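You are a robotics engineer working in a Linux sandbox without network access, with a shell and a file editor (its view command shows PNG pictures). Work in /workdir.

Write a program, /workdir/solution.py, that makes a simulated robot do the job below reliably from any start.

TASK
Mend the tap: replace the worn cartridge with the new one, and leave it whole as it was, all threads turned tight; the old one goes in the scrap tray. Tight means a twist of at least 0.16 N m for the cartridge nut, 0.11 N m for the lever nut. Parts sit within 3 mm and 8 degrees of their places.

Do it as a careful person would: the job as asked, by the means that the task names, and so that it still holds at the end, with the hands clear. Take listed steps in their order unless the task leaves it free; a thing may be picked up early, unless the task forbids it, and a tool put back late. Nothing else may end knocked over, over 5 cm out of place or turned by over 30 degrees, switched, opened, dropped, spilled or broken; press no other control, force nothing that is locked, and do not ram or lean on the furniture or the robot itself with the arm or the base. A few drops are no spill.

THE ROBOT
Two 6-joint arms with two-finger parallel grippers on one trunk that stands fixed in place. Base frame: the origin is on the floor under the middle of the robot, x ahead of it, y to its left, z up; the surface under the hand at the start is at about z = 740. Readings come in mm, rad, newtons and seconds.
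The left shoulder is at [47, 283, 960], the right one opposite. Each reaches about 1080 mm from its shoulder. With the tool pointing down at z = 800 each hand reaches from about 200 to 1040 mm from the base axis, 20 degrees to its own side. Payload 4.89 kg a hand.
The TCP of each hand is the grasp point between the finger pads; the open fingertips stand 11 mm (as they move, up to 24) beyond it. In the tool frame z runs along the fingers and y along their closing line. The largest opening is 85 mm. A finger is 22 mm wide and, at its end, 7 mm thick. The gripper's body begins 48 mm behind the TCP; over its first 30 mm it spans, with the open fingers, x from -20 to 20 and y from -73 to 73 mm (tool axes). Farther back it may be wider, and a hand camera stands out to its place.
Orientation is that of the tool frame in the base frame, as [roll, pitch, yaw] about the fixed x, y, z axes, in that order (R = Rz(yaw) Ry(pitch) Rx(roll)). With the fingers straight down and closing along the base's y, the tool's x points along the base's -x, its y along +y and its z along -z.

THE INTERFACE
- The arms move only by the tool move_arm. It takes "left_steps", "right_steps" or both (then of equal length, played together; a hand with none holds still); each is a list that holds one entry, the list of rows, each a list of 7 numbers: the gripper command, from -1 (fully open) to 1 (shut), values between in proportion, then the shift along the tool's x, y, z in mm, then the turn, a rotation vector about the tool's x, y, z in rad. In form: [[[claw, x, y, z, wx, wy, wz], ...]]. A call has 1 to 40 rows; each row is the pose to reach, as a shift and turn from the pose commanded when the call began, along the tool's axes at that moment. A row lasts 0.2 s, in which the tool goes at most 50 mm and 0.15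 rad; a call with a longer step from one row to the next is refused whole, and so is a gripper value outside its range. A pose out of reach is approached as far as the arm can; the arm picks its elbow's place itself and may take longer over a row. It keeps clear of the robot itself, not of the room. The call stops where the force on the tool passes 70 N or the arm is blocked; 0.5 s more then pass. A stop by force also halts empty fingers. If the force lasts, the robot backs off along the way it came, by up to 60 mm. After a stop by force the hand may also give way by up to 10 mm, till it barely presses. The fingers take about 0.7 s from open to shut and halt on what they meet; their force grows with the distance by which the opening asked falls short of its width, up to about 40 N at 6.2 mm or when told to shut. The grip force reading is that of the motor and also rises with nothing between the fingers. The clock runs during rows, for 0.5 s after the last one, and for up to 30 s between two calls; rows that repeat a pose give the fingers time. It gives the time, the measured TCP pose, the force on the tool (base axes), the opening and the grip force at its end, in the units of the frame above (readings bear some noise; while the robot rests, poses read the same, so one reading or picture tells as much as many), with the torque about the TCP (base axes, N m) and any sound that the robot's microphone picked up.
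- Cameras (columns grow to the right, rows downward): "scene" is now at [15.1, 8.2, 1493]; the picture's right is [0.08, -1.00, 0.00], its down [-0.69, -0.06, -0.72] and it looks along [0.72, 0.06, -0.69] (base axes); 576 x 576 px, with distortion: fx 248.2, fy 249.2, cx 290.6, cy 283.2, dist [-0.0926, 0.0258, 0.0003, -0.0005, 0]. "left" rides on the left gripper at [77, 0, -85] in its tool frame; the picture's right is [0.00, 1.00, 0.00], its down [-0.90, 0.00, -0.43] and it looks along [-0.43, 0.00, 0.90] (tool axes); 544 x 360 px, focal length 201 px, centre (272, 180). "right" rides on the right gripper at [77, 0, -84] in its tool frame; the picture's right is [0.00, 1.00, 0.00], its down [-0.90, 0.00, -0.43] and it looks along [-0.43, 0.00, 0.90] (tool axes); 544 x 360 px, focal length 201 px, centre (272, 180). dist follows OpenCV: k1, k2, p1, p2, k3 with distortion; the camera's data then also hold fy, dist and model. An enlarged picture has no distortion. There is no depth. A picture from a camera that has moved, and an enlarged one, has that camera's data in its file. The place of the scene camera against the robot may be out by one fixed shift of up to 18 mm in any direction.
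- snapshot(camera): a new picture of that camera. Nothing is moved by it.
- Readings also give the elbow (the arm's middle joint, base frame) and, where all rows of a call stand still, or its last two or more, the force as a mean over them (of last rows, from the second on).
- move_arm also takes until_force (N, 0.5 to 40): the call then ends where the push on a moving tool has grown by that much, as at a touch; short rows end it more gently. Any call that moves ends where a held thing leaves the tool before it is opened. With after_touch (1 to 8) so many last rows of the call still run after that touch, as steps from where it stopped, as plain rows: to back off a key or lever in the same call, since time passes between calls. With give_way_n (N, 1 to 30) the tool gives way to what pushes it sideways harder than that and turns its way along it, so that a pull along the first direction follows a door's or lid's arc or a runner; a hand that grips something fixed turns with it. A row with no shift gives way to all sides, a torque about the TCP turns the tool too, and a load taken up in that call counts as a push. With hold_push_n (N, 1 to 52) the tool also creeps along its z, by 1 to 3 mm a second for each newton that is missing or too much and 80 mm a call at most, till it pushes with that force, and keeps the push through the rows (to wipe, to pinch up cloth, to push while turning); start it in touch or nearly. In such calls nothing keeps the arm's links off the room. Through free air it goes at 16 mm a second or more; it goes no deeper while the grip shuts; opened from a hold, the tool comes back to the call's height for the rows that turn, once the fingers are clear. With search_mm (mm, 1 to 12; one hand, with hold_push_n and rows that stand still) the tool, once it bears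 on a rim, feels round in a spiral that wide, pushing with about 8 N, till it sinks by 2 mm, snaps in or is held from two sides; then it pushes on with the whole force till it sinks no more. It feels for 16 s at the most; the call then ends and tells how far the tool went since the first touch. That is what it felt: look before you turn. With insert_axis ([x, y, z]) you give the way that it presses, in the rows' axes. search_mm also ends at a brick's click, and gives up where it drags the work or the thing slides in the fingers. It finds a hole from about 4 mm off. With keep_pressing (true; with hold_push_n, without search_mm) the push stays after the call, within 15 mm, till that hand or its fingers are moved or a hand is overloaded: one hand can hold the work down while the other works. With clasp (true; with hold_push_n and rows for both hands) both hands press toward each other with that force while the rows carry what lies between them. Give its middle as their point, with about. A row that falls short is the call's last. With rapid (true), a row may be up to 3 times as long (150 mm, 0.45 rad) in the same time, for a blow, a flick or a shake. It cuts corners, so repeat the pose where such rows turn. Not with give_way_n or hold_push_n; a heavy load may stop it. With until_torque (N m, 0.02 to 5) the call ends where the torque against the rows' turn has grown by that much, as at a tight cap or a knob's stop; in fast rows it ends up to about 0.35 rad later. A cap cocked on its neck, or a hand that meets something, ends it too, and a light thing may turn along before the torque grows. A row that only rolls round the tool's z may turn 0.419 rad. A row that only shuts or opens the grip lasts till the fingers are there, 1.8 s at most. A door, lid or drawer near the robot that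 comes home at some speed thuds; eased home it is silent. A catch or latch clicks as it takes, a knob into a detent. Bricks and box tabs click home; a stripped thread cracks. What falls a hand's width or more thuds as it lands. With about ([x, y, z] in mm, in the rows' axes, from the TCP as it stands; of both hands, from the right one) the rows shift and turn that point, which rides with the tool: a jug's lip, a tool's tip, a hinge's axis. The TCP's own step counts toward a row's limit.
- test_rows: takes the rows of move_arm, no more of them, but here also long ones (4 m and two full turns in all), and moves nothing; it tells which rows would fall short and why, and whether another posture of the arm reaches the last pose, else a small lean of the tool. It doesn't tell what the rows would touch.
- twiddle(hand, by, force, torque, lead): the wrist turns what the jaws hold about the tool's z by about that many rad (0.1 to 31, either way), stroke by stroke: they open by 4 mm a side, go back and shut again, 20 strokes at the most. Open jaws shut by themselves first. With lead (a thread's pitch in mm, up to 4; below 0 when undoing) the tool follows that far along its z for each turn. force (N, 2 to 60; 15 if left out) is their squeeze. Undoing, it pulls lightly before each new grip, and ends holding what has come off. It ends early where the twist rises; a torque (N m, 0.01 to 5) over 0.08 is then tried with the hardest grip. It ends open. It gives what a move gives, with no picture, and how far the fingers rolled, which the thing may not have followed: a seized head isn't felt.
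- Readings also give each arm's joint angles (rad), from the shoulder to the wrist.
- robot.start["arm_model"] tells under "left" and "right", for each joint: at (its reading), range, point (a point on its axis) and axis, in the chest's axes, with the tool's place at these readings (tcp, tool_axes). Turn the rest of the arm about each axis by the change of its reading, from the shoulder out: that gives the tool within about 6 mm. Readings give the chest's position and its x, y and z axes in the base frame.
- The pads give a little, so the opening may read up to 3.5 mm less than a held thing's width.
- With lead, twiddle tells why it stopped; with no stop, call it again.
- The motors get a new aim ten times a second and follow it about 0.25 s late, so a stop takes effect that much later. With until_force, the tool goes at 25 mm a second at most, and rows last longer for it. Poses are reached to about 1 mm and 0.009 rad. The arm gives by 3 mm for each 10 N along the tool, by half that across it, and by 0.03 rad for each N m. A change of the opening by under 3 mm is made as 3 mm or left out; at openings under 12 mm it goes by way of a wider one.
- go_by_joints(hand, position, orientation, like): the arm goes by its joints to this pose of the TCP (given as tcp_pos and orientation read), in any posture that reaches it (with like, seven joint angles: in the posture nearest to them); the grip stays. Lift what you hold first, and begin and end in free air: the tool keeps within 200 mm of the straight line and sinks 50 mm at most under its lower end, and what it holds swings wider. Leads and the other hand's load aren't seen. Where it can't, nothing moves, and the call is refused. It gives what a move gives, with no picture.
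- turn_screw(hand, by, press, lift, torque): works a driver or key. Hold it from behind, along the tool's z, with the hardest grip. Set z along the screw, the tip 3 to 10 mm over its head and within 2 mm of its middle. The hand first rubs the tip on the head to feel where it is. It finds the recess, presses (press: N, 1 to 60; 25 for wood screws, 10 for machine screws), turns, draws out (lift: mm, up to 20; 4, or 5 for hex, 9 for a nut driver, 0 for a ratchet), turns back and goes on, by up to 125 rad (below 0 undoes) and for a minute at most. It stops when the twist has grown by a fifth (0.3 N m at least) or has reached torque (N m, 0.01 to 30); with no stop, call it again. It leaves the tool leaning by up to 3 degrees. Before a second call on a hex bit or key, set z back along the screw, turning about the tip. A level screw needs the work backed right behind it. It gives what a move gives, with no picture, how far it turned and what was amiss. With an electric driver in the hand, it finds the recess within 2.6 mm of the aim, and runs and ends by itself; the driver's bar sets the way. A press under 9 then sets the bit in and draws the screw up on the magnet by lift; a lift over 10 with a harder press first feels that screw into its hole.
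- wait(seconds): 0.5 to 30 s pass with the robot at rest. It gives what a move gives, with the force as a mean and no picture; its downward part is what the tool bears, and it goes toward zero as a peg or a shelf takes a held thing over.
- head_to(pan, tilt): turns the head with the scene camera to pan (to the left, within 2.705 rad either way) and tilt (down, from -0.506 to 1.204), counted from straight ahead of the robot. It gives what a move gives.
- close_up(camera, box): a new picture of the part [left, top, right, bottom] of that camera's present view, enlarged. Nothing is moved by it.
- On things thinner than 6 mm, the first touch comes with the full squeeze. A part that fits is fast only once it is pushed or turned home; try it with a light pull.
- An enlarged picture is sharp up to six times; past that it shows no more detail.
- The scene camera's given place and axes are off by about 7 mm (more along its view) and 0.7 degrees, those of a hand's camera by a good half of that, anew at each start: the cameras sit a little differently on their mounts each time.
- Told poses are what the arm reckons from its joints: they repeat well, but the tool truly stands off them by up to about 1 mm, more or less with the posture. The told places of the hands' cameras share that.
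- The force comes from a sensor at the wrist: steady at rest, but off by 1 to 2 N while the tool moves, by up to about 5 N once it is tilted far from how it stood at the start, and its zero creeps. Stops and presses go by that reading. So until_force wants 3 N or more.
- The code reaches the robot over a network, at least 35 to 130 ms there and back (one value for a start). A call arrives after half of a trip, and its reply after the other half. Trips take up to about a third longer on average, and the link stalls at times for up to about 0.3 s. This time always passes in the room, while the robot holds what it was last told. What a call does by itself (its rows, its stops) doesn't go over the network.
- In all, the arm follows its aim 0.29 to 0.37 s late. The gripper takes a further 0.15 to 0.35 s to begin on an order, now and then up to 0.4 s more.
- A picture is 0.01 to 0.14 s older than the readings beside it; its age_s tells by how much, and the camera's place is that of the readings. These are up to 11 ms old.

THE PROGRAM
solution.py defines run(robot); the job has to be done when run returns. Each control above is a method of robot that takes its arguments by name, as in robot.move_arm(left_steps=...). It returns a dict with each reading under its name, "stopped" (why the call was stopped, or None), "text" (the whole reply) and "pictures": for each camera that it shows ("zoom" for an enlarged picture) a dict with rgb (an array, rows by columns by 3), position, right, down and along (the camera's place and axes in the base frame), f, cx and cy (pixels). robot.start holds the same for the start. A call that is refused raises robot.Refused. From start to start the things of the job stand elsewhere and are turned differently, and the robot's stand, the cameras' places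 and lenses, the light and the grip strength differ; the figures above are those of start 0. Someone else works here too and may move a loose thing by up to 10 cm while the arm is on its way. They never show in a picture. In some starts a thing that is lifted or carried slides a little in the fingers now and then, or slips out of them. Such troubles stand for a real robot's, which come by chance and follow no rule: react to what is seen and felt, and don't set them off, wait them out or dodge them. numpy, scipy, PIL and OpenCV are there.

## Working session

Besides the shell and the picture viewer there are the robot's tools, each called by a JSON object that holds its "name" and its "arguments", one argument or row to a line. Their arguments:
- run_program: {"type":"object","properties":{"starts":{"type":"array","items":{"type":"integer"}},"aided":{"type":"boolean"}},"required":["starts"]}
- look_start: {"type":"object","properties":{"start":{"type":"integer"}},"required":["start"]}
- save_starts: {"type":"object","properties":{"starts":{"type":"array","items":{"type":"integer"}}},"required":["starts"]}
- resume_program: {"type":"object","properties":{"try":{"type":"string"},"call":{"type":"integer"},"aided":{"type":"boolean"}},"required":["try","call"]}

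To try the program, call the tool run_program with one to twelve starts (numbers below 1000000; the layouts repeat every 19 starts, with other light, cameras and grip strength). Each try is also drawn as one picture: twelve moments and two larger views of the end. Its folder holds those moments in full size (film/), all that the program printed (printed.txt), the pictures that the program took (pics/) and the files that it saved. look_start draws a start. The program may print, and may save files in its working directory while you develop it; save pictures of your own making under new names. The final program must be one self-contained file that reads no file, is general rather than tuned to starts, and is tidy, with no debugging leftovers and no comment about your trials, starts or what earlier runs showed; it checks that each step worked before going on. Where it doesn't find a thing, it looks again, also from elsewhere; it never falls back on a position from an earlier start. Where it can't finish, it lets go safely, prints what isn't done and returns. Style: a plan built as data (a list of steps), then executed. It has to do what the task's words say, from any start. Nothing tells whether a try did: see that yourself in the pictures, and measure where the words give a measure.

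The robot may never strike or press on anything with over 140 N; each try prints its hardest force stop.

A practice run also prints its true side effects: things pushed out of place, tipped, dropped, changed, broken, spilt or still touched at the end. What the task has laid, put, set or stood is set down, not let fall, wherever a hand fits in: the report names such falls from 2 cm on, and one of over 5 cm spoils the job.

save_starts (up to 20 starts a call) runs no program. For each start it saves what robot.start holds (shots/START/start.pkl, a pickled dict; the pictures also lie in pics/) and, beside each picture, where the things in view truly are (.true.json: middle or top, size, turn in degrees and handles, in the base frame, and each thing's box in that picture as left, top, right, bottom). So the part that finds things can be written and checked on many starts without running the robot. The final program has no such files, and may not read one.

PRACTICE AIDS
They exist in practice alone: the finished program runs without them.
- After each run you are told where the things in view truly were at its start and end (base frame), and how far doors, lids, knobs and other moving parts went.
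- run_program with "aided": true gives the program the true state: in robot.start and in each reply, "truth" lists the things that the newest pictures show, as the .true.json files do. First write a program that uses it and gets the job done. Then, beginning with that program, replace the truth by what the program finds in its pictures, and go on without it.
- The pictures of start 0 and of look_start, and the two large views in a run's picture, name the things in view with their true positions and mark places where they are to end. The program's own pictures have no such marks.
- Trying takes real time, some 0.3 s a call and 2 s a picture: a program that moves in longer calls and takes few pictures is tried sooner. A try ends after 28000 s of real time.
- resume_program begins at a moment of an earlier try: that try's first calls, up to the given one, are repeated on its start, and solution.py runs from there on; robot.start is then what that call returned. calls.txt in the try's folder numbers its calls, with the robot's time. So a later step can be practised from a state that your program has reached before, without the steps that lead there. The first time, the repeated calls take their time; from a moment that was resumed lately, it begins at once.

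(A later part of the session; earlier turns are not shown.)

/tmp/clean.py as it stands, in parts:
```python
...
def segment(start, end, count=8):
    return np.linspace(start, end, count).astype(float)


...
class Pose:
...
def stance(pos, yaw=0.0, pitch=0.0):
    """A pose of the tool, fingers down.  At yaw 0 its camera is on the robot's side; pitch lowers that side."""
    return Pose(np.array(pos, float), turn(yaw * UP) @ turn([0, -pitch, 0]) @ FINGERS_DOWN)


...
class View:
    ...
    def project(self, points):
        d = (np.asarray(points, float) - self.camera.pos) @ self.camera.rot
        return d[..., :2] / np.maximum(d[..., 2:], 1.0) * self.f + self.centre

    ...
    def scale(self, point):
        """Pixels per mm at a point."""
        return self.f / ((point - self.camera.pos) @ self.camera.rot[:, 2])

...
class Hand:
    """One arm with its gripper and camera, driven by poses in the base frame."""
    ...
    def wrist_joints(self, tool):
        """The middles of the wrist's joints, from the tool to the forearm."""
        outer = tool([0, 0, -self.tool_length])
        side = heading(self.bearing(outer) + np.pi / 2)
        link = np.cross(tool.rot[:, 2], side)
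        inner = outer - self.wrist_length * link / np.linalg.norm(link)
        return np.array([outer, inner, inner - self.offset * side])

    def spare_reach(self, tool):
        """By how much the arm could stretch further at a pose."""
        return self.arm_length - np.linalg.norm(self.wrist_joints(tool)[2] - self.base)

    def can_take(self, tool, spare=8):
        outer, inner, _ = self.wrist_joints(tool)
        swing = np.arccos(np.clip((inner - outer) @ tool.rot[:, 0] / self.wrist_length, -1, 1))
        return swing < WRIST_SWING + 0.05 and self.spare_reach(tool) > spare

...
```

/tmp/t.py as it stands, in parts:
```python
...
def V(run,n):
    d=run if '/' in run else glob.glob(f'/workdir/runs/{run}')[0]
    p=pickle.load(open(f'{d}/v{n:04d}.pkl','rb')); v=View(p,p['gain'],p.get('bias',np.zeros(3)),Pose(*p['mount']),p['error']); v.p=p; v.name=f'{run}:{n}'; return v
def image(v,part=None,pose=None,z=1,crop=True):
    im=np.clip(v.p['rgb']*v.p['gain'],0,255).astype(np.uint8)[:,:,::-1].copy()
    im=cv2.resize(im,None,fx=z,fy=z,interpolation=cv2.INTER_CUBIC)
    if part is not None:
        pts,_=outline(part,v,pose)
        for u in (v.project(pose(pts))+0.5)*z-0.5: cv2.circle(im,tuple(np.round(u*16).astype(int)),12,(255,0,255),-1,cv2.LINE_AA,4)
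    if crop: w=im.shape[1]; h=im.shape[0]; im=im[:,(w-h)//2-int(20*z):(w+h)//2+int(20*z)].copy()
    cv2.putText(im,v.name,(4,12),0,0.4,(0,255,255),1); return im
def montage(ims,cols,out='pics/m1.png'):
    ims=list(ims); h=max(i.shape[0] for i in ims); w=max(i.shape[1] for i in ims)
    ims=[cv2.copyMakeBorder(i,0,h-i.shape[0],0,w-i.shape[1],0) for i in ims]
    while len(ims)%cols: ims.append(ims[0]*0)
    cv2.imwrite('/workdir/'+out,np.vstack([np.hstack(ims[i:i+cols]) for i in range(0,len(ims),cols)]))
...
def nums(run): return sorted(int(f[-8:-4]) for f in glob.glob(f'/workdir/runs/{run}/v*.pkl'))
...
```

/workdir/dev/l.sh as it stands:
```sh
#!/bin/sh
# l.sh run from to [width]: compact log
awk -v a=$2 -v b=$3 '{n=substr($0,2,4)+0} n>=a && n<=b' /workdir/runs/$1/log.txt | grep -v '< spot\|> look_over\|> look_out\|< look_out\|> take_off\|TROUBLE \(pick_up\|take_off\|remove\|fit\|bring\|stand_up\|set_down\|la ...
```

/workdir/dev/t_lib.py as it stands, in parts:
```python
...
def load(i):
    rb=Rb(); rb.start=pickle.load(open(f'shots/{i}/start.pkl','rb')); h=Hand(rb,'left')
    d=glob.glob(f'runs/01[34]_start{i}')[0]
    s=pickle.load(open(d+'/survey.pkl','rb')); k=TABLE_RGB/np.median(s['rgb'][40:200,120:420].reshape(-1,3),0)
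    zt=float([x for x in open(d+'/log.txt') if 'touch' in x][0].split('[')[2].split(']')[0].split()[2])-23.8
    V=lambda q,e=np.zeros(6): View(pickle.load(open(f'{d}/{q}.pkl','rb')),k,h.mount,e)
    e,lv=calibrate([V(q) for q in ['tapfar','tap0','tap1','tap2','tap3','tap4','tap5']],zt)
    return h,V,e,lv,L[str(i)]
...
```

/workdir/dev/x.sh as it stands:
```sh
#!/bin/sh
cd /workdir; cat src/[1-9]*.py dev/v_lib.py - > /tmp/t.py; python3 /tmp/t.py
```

{"name": "run_program", "arguments": {
  "starts": [142,143,144,145,146,147,148,149],
  "aided": true
}}

```text
start 142: the program ran to its end; ended at 1196 s after 1076 calls; force stops 0; side effects: none; picture: runs/042_start142/film.png
truly, at the start (base frame, mm): new cartridge middle [578.0, -97.0, 778.0], turned -39.0 degrees; mixer lever middle [714.0, 50.0, 898.0], turned -90.0 degrees; dome cover middle [750.0, 50.0, 870.0], turned -90.0 degrees; lever nut middle [750.0, 50.0, 916.0], turned -90.0 degrees; scrap top [760.0, -230.0, 744.0], turned -90.0 degrees; scrap tray middle [760.0, -230.0, 754.0], turned -90.0 degrees
truly, at the end (base frame, mm): new cartridge middle [578.0, -97.0, 778.0], turned -39.0 degrees; mixer lever middle [606.0, 195.0, 751.0], turned -44.0 degrees; cartridge nut middle [752.0, 51.0, 882.0], turned 97.0 degrees; dome cover middle [690.0, 330.0, 754.0], turned -112.0 degrees; lever nut middle [751.0, 240.0, 747.0], turned 46.0 degrees; worn cartridge middle [750.0, 50.0, 880.0], turned -90.0 degrees; scrap top [760.0, -230.0, 744.0], turned -90.0 degrees
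lift off the lever: (injected)
pull off the dome cover: (injected)
pull off the dome cover: the dome cover is no longer where it was seen
unscrew the cartridge nut: (injected)
unscrew the cartridge nut: the cartridge nut was not found
unscrew the cartridge nut: the cartridge nut was not found
unscrew the cartridge nut: the cartridge nut was not found
unscrew the cartridge nut: the cartridge nut was not found
unscrew the cartridge nut: the cartridge nut was not found
unscrew the cartridge nut: the cartridge nut was not found
unscrew the cartridge nut: the cartridge nut was not found
Not done: unscrew the cartridge nut; put the worn cartridge in the scrap tray; push in the new cartridge; screw the cartridge nut tight; press on the dome cover; put on the lever; screw the lever nut tight
t 1196.3 calls 1076

start 143: the program ran to its end; ended at 1062 s after 610 calls; force stops 0; side effects: none; picture: runs/042_start143/film.png
truly, at the start (base frame, mm): new cartridge middle [687.0, 73.0, 778.0], turned 106.0 degrees; mixer lever middle [814.0, 150.0, 898.0], turned -90.0 degrees; dome cover middle [850.0, 150.0, 870.0], turned -90.0 degrees; lever nut middle [850.0, 150.0, 916.0], turned -90.0 degrees; scrap top [860.0, -130.0, 744.0], turned -90.0 degrees
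truly, at the end (base frame, mm): new cartridge middle [850.0, 150.0, 880.0], turned 89.0 degrees; mixer lever middle [815.0, 150.0, 898.0], turned -90.0 degrees; dome cover middle [850.0, 150.0, 870.0], turned -28.0 degrees; lever nut middle [850.0, 150.0, 916.0], turned 131.0 degrees; worn cartridge middle [856.0, -127.0, 782.0], turned -120.0 degrees; scrap top [860.0, -130.0, 744.0], turned -90.0 degrees
lift off the lever: (injected)
push in the new cartridge: (injected)
screw the cartridge nut tight: the cartridge nut is no longer where it was seen
screw the cartridge nut tight: (injected)
press on the dome cover: (injected)
The tap is mended.
t 1062.0 calls 610

start 144: the program ran to its end; ended at 2662 s after 2386 calls; force stops 0; side effects: mx worn was dropped, not set down; picture: runs/042_start144/film.png
truly, at the start (base frame, mm): new cartridge middle [912.0, 0.0, 778.0], turned -59.0 degrees; mixer lever middle [764.0, 150.0, 898.0], turned -90.0 degrees; dome cover middle [800.0, 150.0, 870.0], turned -90.0 degrees; lever nut middle [800.0, 150.0, 916.0], turned -90.0 degrees; scrap top [810.0, -130.0, 744.0], turned -90.0 degrees
truly, at the end (base frame, mm): new cartridge middle [912.0, 0.0, 778.0], turned -59.0 degrees; mixer lever middle [656.0, 294.0, 751.0], turned -44.0 degrees; cartridge nut middle [732.0, 430.0, 748.0], turned 91.0 degrees; dome cover middle [671.0, -10.0, 754.0], turned -89.0 degrees; lever nut middle [790.0, 341.0, 747.0], turned 35.0 degrees; worn cartridge middle [706.0, 150.0, 753.0], turned 173.0 degrees; scrap top [810.0, -130.0, 744.0], turned -90.0 degrees
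unscrew the lever nut: (injected)
lift off the lever: (injected)
lift off the lever: the fingers did not get round the lever
lift off the lever: the fingers did not get round the lever
lift off the lever: the fingers did not get round the lever
lift off the lever: the fingers did not get round the lever
lift off the lever: the fingers did not get round the lever
lift off the lever: the fingers did not get round the lever
put the worn cartridge in the scrap tray: (injected)
put the worn cartridge in the scrap tray: the grip on the worn cartridge failed
put the worn cartridge in the scrap tray: the grip on the worn cartridge failed
put the worn cartridge in the scrap tray: the grip on the worn cartridge failed
put the worn cartridge in the scrap tray: the grip on the worn cartridge failed
put the worn cartridge in the scrap tray: the grip on the worn cartridge failed
put the worn cartridge in the scrap tray: the grip on the worn cartridge failed
put the worn cartridge in the scrap tray: the grip on the worn cartridge failed
Not done: put the worn cartridge in the scrap tray; push in the new cartridge; screw the cartridge nut tight; press on the dome cover; put on the lever; screw the lever nut tight
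t 2661.4 calls 2386

start 145: the program ran to its end; ended at 1860 s after 1746 calls; force stops 0; side effects: mx ring on the floor; mx worn was dropped, not set down; picture: runs/042_start145/film.png
truly, at the start (base frame, mm): new cartridge middle [756.0, 91.0, 778.0], turned 7.0 degrees; mixer lever middle [614.0, 150.0, 898.0], turned -90.0 degrees; dome cover middle [650.0, 150.0, 870.0], turned -90.0 degrees; lever nut middle [650.0, 150.0, 916.0], turned -90.0 degrees; scrap top [660.0, -130.0, 744.0], turned -90.0 degrees
truly, at the end (base frame, mm): new cartridge middle [651.0, 150.0, 880.0], turned 180.0 degrees; mixer lever middle [484.0, -10.0, 751.0], turned -90.0 degrees; dome cover middle [551.0, 330.0, 754.0], turned -90.0 degrees; lever nut middle [694.0, 519.0, 747.0], turned -116.0 degrees; worn cartridge middle [671.0, -169.0, 756.0], turned 154.0 degrees; scrap top [657.0, -151.0, 744.0], turned -75.0 degrees
unscrew the lever nut: (injected)
unscrew the cartridge nut: (injected)
put the worn cartridge in the scrap tray: (injected)
put the worn cartridge in the scrap tray: the worn cartridge is no longer where it was seen
put the worn cartridge in the scrap tray: the grip on the worn cartridge failed
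push in the new cartridge: (injected)
screw the cartridge nut tight: (injected)
screw the cartridge nut tight: the cartridge nut was not found
screw the cartridge nut tight: the cartridge nut was not found
screw the cartridge nut tight: the cartridge nut was not found
screw the cartridge nut tight: the cartridge nut was not found
screw the cartridge nut tight: the cartridge nut was not found
screw the cartridge nut tight: the cartridge nut was not found
screw the cartridge nut tight: the cartridge nut was not found
Not done: screw the cartridge nut tight; press on the dome cover; put on the lever; screw the lever nut tight
t 1859.8 calls 1746

start 146: the program ran to its end; ended at 1327 s after 1174 calls; force stops 0; side effects: none; picture: runs/042_start146/film.png
truly, at the start (base frame, mm): new cartridge middle [957.0, 122.0, 778.0], turned -23.0 degrees; mixer lever middle [814.0, 200.0, 898.0], turned -90.0 degrees; dome cover middle [850.0, 200.0, 870.0], turned -90.0 degrees; lever nut middle [850.0, 200.0, 916.0], turned -90.0 degrees; scrap top [700.0, 109.0, 744.0], turned 35.0 degrees
truly, at the end (base frame, mm): new cartridge middle [850.0, 200.0, 880.0], turned 0.0 degrees; mixer lever middle [764.0, 255.0, 755.0], turned 101.0 degrees; dome cover middle [850.0, 200.0, 870.0], turned -41.0 degrees; lever nut middle [833.0, 394.0, 747.0], turned 58.0 degrees; worn cartridge middle [700.0, 109.0, 782.0], turned 165.0 degrees; scrap top [700.0, 109.0, 744.0], turned 35.0 degrees
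unscrew the lever nut: (injected)
pull off the dome cover: (injected)
unscrew the cartridge nut: (injected)
put the worn cartridge in the scrap tray: (injected)
put the worn cartridge in the scrap tray: the hand was stopped on its way
push in the new cartridge: (injected)
put on the lever: (injected)
put on the lever: the grip on the lever failed
put on the lever: there is no room for the hand at the lever
put on the lever: there is no room for the hand at the lever
put on the lever: there is no room for the hand at the lever
put on the lever: there is no room for the hand at the lever
put on the lever: there is no room for the hand at the lever
put on the lever: there is no room for the hand at the lever
Not done: put on the lever; screw the lever nut tight
t 1326.4 calls 1174

start 147: the program ran to its end; ended at 708 s after 422 calls; force stops 0; side effects: none; picture: runs/042_start147/film.png
truly, at the start (base frame, mm): new cartridge middle [763.0, 18.0, 778.0], turned -93.0 degrees; mixer lever middle [614.0, 100.0, 898.0], turned -90.0 degrees; dome cover middle [650.0, 100.0, 870.0], turned -90.0 degrees; lever nut middle [650.0, 100.0, 916.0], turned -90.0 degrees; scrap top [547.0, -100.0, 744.0], turned 111.0 degrees; scrap tray middle [547.0, -100.0, 754.0], turned 111.0 degrees
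truly, at the end (base frame, mm): new cartridge middle [428.0, 30.0, 752.0], turned 90.0 degrees; mixer lever middle [494.0, 269.0, 751.0], turned -90.0 degrees; cartridge nut middle [760.0, 280.0, 748.0], turned 81.0 degrees; dome cover middle [589.0, 380.0, 754.0], turned -90.0 degrees; lever nut middle [650.0, 291.0, 747.0], turned 39.0 degrees; worn cartridge middle [548.0, -101.0, 782.0], turned -120.0 degrees; scrap top [547.0, -100.0, 744.0], turned 111.0 degrees
unscrew the lever nut: (injected)
push in the new cartridge: (injected)
push in the new cartridge: the new cartridge is no longer where it was seen
push in the new cartridge: the new cartridge did not come to stand where it should
push in the new cartridge: the arm fell short
push in the new cartridge: the new cartridge did not come to stand where it should
push in the new cartridge: the arm fell short
push in the new cartridge: the new cartridge did not come to stand where it should
push in the new cartridge: the arm fell short
Not done: push in the new cartridge; screw the cartridge nut tight; press on the dome cover; put on the lever; screw the lever nut tight
t 707.9 calls 422

start 148: the program ran to its end; ended at 987 s after 589 calls; force stops 0; side effects: none; picture: runs/042_start148/film.png
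truly, at the start (base frame, mm): new cartridge middle [563.0, 15.0, 778.0], turned -97.0 degrees; mixer lever middle [664.0, 100.0, 898.0], turned -90.0 degrees; dome cover middle [700.0, 100.0, 870.0], turned -90.0 degrees; lever nut middle [700.0, 100.0, 916.0], turned -90.0 degrees; scrap top [664.0, -148.0, 744.0], turned -108.0 degrees
truly, at the end (base frame, mm): new cartridge middle [700.0, 100.0, 880.0], turned -89.0 degrees; mixer lever middle [665.0, 100.0, 898.0], turned -91.0 degrees; dome cover middle [700.0, 100.0, 870.0], turned -90.0 degrees; lever nut middle [700.0, 100.0, 916.0], turned -42.0 degrees; worn cartridge middle [663.0, -148.0, 782.0], turned -120.0 degrees; scrap top [664.0, -148.0, 744.0], turned -108.0 degrees
unscrew the lever nut: the hand was stopped on its way
push in the new cartridge: (injected)
put on the lever: the lever is no longer where it was seen
screw the lever nut tight: (injected)
The tap is mended.
t 986.8 calls 589

start 149: the program ran to its end; ended at 1276 s after 1279 calls; force stops 0; side effects: mx worn was dropped, not set down; picture: runs/042_start149/film.png
truly, at the start (base frame, mm): new cartridge middle [601.0, 42.0, 778.0], turned -52.0 degrees; mixer lever middle [714.0, 200.0, 898.0], turned -90.0 degrees; dome cover middle [750.0, 200.0, 870.0], turned -90.0 degrees; lever nut middle [750.0, 200.0, 916.0], turned -90.0 degrees; scrap top [760.0, -80.0, 744.0], turned -90.0 degrees
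truly, at the end (base frame, mm): new cartridge middle [760.0, -81.0, 782.0], turned -120.0 degrees; mixer lever middle [606.0, 344.0, 751.0], turned -44.0 degrees; cartridge nut middle [610.0, -81.0, 748.0], turned 61.0 degrees; dome cover middle [680.0, 480.0, 754.0], turned -56.0 degrees; lever nut middle [740.0, 390.0, 747.0], turned 46.0 degrees; worn cartridge middle [1004.0, -218.0, 752.0], turned 126.0 degrees; scrap top [760.0, -80.0, 744.0], turned -90.0 degrees
lift off the lever: (injected)
pull off the dome cover: (injected)
unscrew the cartridge nut: (injected)
put the worn cartridge in the scrap tray: (injected)
push in the new cartridge: the new cartridge was not found
push in the new cartridge: the new cartridge was not found
push in the new cartridge: the new cartridge was not found
push in the new cartridge: the new cartridge was not found
push in the new cartridge: the new cartridge was not found
push in the new cartridge: the new cartridge was not found
push in the new cartridge: the new cartridge was not found
push in the new cartridge: the new cartridge was not found
Not done: push in the new cartridge; screw the cartridge nut tight; press on the dome cover; put on the lever; screw the lever nut tight
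t 1275.7 calls 1279
```

```bash
cd /workdir; cp dev/solution_035.py solution.py; for r in 142 144 145 146 147 149; do echo == $r; grep "INJECT\|MOVED\|TROUBLE \(reach_round\|grip\|close_in\|set_down\|travel\) " runs/042_start$r/log.txt | sed -E 's/ +/ /g; s/^\[ ?([0-9]+) [0-9.]+\]/\1/; s/tcp \[.*//' | grep -v "(injected)" | cut -c1-100 | tail -9; done
```

```text
== 142
108 INJECT lever [629.7 220.2 955.2]
115 MOVED mixer lever [ 9.39 21.49 -0.1 ] tilt 0 yaw -62.0 
143 INJECT dome cover [689.9 330. 942.6]
197 MOVED dome cover [-77.06 22.51 -0.1 ] tilt 0 yaw -110.0 
197 ! TROUBLE close_in the dome cover is no longer where it was seen
249 INJECT cartridge nut [730.2 45.2 957.9]
256 MOVED cartridge nut [ 21.59 5.7 117.9 ] tilt 15 yaw 97.0 
== 144
416 INJECT worn cartridge [788.2 44.2 983.5]
422 MOVED worn cartridge [-84.33 106.64 -24. ] tilt 89 yaw 173.0 
700 ! TROUBLE grip the grip on the worn cartridge failed
978 ! TROUBLE grip the grip on the worn cartridge failed
1263 ! TROUBLE grip the grip on the worn cartridge failed
1547 ! TROUBLE grip the grip on the worn cartridge failed
1826 ! TROUBLE grip the grip on the worn cartridge failed
2104 ! TROUBLE grip the grip on the worn cartridge failed
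2382 ! TROUBLE grip the grip on the worn cartridge failed
== 145
263 MOVED cartridge nut [ 57.49 263.64 -0.2 ] tilt 0 yaw -44.0 
316 INJECT worn cartridge [ 659.8 -127.6 1025.2]
322 MOVED worn cartridge [ 38.11 9.15 -13.2 ] tilt 68 yaw -98.0 
366 ! TROUBLE close_in the worn cartridge is no longer where it was seen
683 ! TROUBLE grip the grip on the worn cartridge failed
686 MOVED worn cartridge [-25.44 -58.17 -0.7 ] tilt 90 yaw 154.0 
707 INJECT new cartridge [671.5 138.1 954.1]
714 MOVED new cartridge [131.41 -45.49 -42.2 ] tilt 90 yaw -89.0 
796 INJECT cartridge nut [632.1 158.3 952.7]
== 146
793 INJECT lever [849.7 199.2 964.7]
804 ! TROUBLE grip the grip on the lever failed
808 MOVED mixer lever [-50.02 55.58 -12.1 ] tilt 4 yaw 101.0 
809 ! TROUBLE close_in there is no room for the hand at the lever
814 ! TROUBLE close_in there is no room for the hand at the lever
818 ! TROUBLE close_in there is no room for the hand at the lever
932 ! TROUBLE close_in there is no room for the hand at the lever
1051 ! TROUBLE close_in there is no room for the hand at the lever
1170 ! TROUBLE close_in there is no room for the hand at the lever
== 147
320 ! TROUBLE set_down the new cartridge did not come to stand where it should
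324 ! TROUBLE travel the arm fell short
324 ! TROUBLE set_down the arm fell short
362 ! TROUBLE set_down the new cartridge did not come to stand where it should
366 ! TROUBLE travel the arm fell short
366 ! TROUBLE set_down the arm fell short
404 ! TROUBLE set_down the new cartridge did not come to stand where it should
408 ! TROUBLE travel the arm fell short
408 ! TROUBLE set_down the arm fell short
== 149
151 MOVED dome cover [ 14.84 197.87 0.5 ] tilt 180 yaw 92.0 
286 INJECT cartridge nut [672.8 47.7 947.4]
293 MOVED new cartridge [-10.22 -26.85 0.5 ] tilt 0 yaw -65.0 
293 MOVED cartridge nut [-124.96 24.46 0.5 ] tilt 180 yaw 112.0 
365 INJECT worn cartridge [ 731.3 -63.8 1021.8]
371 MOVED worn cartridge [ 268.59 -152.25 -29.5 ] tilt 90 yaw 126.0 
418 MOVED new cartridge [ 135.78 -107.85 212.5 ] tilt 9 yaw -119.0 
421 MOVED new cartridge [ 159.78 -122.85 44.5 ] tilt 0 yaw -120.0 
428 MOVED new cartridge [ 159.78 -122.85 4.5 ] tilt 0 yaw -120.0 
```

```bash
cd /workdir; dev/l.sh 042_start149 369 416 190 | grep -v "^[0-9]* \.[0-9]\|travel" | cut -c1-200 | head -20; echo; dev/l.sh 042_start147 300 326 130 | grep -v "see_held\|fit_held" | head -50
```

```text
371 MOVED worn cartridge [ 268.59 -152.25 -29.5 ] tilt 90 yaw 126.0 tcp [735.2 -65.6 968.1]
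372 < recognise worn cartridge V372 P([610.86 -76.93 739.5 ] y-0.0 t0.0) = [P([645.88 -61.21 752. ] y-155.8 t90.0),0.15]  c[1004.0, -218.0, 752.0] z[735.0, 770.0] y126.0 tilt90
398 < recognise worn cartridge V398 P([606.82 -81.18 739.5 ] y-0.0 t0.0) = [P([570.37 -81.57 752. ] y1.2 t90.0),0.18]  c[1004.0, -218.0, 752.0] z[735.0, 770.0] y126.0 tilt90
399 < recognise worn cartridge V399 P([592.27 18.73 739.5 ] y-0.0 t0.0) = [P([591.03 15.75 739.5 ] y29.4 t0.0),0.79]  c[1004.0, -218.0, 752.0] z[735.0, 770.0] y126.0 tilt90
399 < find = True  c[1004.0, -218.0, 752.0] z[735.0, 770.0] y126.0 tilt90
399 > pick_up worn cartridge
400 > find worn cartridge
404 < recognise worn cartridge V404 P([601.39 -76.62 739.5 ] y-0.0 t0.0) = [P([ 636.51 -114.95 752. ] y130.8 t90.0),0.26]  c[1004.0, -218.0, 752.0] z[735.0, 770.0] y126.0 tilt90
405 < recognise worn cartridge V405 P([589.66 16.93 739.5 ] y-0.0 t0.0) = [P([589.14 15.42 739.5 ] y21.3 t0.0),0.76]  c[1004.0, -218.0, 752.0] z[735.0, 770.0] y126.0 tilt90
405 < find = True  c[1004.0, -218.0, 752.0] z[735.0, 770.0] y126.0 tilt90
405 > close_in worn cartridge True
405 > choose_grasp worn cartridge P([589.14 15.42 739.5 ] y21.3 t0.0)
405 < choose_grasp = [P([589.14 15.42 810.7 ] y21.3 t0.0),17,False]  c[1004.0, -218.0, 752.0] z[735.0, 770.0] y126.0 tilt90
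408 < recognise worn cartridge V408 P([589.14 15.42 739.5 ] y21.3 t0.0) = [P([589.57 15.57 739.5 ] y23.7 t0.0),0.76]  c[1004.0, -218.0, 752.0] z[735.0, 770.0] y126.0 tilt90
409 < close_in = [P([589.57 15.57 810.7 ] y23.7 t0.0),False]  c[1004.0, -218.0, 752.0] z[735.0, 770.0] y126.0 tilt90
410 > reach_round worn cartridge P([589.57 15.57 810.7 ] y23.7 t0.0) 4
411 > grip worn cartridge 8
412 > take worn cartridge P([-0.49 0. 71. ] y-0.2 t0.3)
412 > see_held P([-0.49 0. 71. ] y-0.2 t0.3)
413 HELD worn cartridge true-believed [ 414.33 -233.35 -25.5 ] tilt 90 dyaw 12.3

300 .2 -> [447.7, 25.5, 770.3] F [-0.6, 0.0, 0.0] w 25.2 q 0.278 
300 > stand_up new cartridge P([448.04 25.22 770.21] y-15.3 t0.0)
300 > take new cartridge P([-18.37 -0.04 17.94] y-0.2 t89.9)
300 > lift 20
301 .4 -> [447.7, 25.4, 790.6] F [-0.4, 0.8, -0.7] w 25.2 q 0.278 
301 > room_to_tip -1
301 < room_to_tip = [P([400.41 29.4 770.3 ] y-179.0 t0.2),[[P([382.01 29.18 752.4 ] y-178.8 t90.0),P([406.67 29.71 767.01] y-178.8
301 > set_down P([400.41 29.4 770.3 ] y-179.0 t0.2)
301 > travel P([400.41 29.4 810.3 ] y-179.0 t0.2)
302 .2 -> [447.7, 25.6, 805.5] F [-0.9, -0.4, -1.2] w 25.2 q 0.279 
303 .23 -> [402.3, 30.0, 810.1] F [-1.0, -0.9, 0.3] w 25.2 q -2.409 
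304 .2 -> [400.1, 30.1, 809.8] F [-0.1, -0.2, -0.4] w 25.2 q -2.529 
305 .2 -> [400.1, 30.1, 809.8] F [-0.3, -0.4, -0.6] w 25.2 q -2.529 
306 HELD new cartridge true-believed [-2.72 -0.73 -0.94] tilt 91 dyaw -0.4
307 .7 {'until_force': 5} -> [400.1, 29.0, 780.6] F [-0.8, -1.2, -0.4] w 25.2 q -2.527 
308 .12 {'until_force': 4.0} -> [400.5, 28.7, 770.2] F [-0.5, -1.1, -0.1] w 24.8 q -2.527  the force on the tool changed by as muc
309 .2 -> [400.5, 28.8, 770.2] F [-0.9, -0.8, -0.4] w 33.1 q -2.527 
310 .3 -> [400.3, 29.4, 772.9] F [0.0, 0.0, -0.3] w 33.1 q -2.527 
311 .7 -> [406.5, 30.2, 771.4] F [-1.6, -0.7, 0.3] w 33.1 q -2.758 
311 > reach_round new cartridge P([406.67 29.71 767.01] y-178.8 t37.2)
312 .3 {'until_force': 6} -> [406.3, 30.4, 766.5] F [-1.4, -0.7, 0.4] w 33.1 q -2.758 
312 > grip new cartridge 25.00
313 .2 -> [406.4, 30.4, 766.6] F [-1.8, -0.2, 0.9] w 24.8 q -2.758 
313 > take new cartridge P([-10.81 0.77 26.09] y-0.1 t52.7)
313 > lift 40
314 .6 -> [406.2, 30.2, 806.4] F [-1.8, -0.2, -0.4] w 24.8 q -2.758 
314 > set_down P([405.39 29.68 764.57] y-178.8 t52.8)
314 > travel P([405.39 29.68 804.57] y-178.8 t52.8)
315 .14 -> [404.9, 30.4, 805.0] F [0.6, -1.9, -1.6] w 24.8 q -2.492 
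316 .2 -> [405.0, 30.3, 804.9] F [0.7, -2.0, -1.8] w 24.8 q -2.492 
317 HELD new cartridge true-believed [ 0.79 0.04 -2.5 ] tilt 1 dyaw -19.0
318 .8 {'until_force': 5} -> [405.3, 30.1, 776.0] F [1.1, -1.5, -0.6] w 24.8 q -2.492 
319 .12 {'until_force': 4.0} -> [405.3, 30.1, 776.1] F [1.1, -1.7, -0.9] w 24.8 q -2.492 
320 .4 -> [405.6, 30.1, 805.8] F [1.1, -1.6, -1.9] w 24.8 q -2.492 
320 > take_stock 
321 .2 -> [405.6, 30.0, 805.7] F [1.3, -1.5, -1.7] w 24.8 q -2.492 
321 > fit new cartridge
321 > bring new cartridge
321 > lay_aside 
321 > set_down P([430.69 43.59 766.6 ] y89.8 t37.3)
321 > travel P([430.69 43.59 806.6 ] y89.8 t37.3)
322 .23 -> [417.1, 35.6, 816.1] F [-1.4, 0.6, -1.1] w 24.8 q -0.473 
323 .2 -> [417.1, 35.6, 816.1] F [-1.4, 0.8, -1.5] w 24.8 q -0.473 
324 .4 -> [416.9, 35.5, 846.5] F [-0.8, -0.2, -0.4] w 24.8 q -0.473 
324 ! TROUBLE travel the arm fell short
324 > take_stock 
325 .2 -> [416.9, 35.5, 846.3] F [-1.1, -0.3, -0.4] w 24.8 q -0.473 
325 > fit new cartridge
325 > bring new cartridge
325 > lay_aside 
```

```bash
cd /workdir; dev/x.sh <<'EOF'
def near(r,n): return min(nums(r),key=lambda k:abs(k-n))
L=[('042_start142',256),('042_start144',422),('042_start144',694),('042_start145',322),('042_start145',364),('042_start146',808),('042_start149',371),('042_start149',402)]
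montage([cv2.resize(image(V(r,near(r,n)),crop=False),(408,270)) for r,n in L],4)
EOF
```

```text
(no output)
```

View /workdir/pics/m1.png

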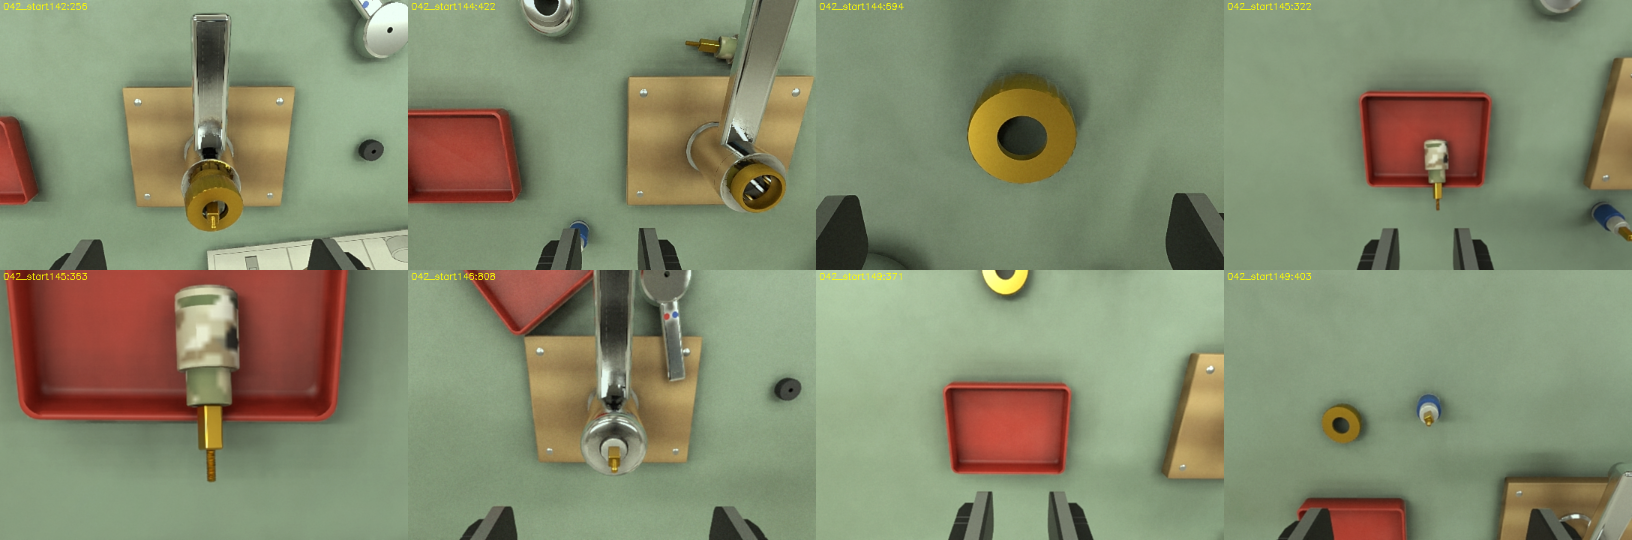

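```bash
cd /workdir; dev/x.sh <<'EOF'
class R: start=pickle.load(open('/workdir/shots/0/start.pkl','rb'))
h=Hand(R,'left')
for t in (stance([405,30,776],np.radians(-178.8),-0.92),stance([417,35.6,816],np.radians(89.8),0.65),stance([430.7,43.6,806],np.radians(89.8),0.65),stance([406,30,766],np.radians(-178.8),0.65)):
    j=h.wrist_joints(t); print(j.round(), np.linalg.norm(j[:,:2],axis=1).round(), round(h.spare_reach(t)), h.can_take(t))
# side views of the spout
best=[]
for r in ('042_start144','042_start142'):
  for n in nums(r)[:400]:
    p=pickle.load(open(f'/workdir/runs/{r}/v{n:04d}.pkl','rb'))
    if not p['bench']['tap']: continue
    tap=Pose(**p['bench']['tap']); v=V(r,n); c=tap([-90,0,80]); u=v.project(c); d=v.camera.pos-c
    if 60<u[0]<v.rgb.shape[1]-60 and 50<u[1]<v.rgb.shape[0]-50 and v.scale(c)>0: best.append((abs(d[1])/d[2]*v.scale(c)**0.5,r,n))
best.sort(reverse=True); print(best[:4])
ims=[]
for _,r,n in best[:2]:
    v=V(r,n); tap=Pose(**v.p['bench']['tap']); im=image(v,z=2,crop=False); s=np.sign(v.camera.pos[1]-tap.pos[1])
    for z,c in ((95,(0,0,255)),(75,(0,255,0)),(60,(255,0,0))):
        for u in (v.project(tap(segment([-20,14*s,z],[-135,14*s,z])))+0.5)*2-0.5: cv2.circle(im,tuple(u.round().astype(int)),1,c,-1)
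    u=(v.project(tap([-70,0,70]))*2).astype(int); x,y=max(u[0]-200,0),max(u[1]-200,0); ims.append(cv2.resize(im[y:y+400,x:x+400],None,fx=1.6,fy=1.6))
montage(ims,2)
EOF
```

```text
[[213.  26. 923.]
 [163.  86. 859.]
 [266. 171. 859.]] [214. 184. 316.] 479 True
[[ 416. -111. 1009.]
 [ 353.  -49. 1055.]
 [ 446.   47. 1055.]] [431. 356. 448.] 272 True
[[ 430. -103.  999.]
 [ 365.  -43. 1044.]
 [ 455.   56. 1044.]] [442. 367. 459.] 273 True
[[ 552.   33.  959.]
 [ 478.   69. 1015.]
 [ 536.  190. 1015.]] [553. 483. 569.] 285 True
[(np.float64(0.9382100402648712), '042_start144', 424), (np.float64(0.695737742711592), '042_start144', 134), (np.float64(0.6310383769514895), '042_start142', 544), (np.float64(0.6308574913179612), '042_start142', 549)]
```

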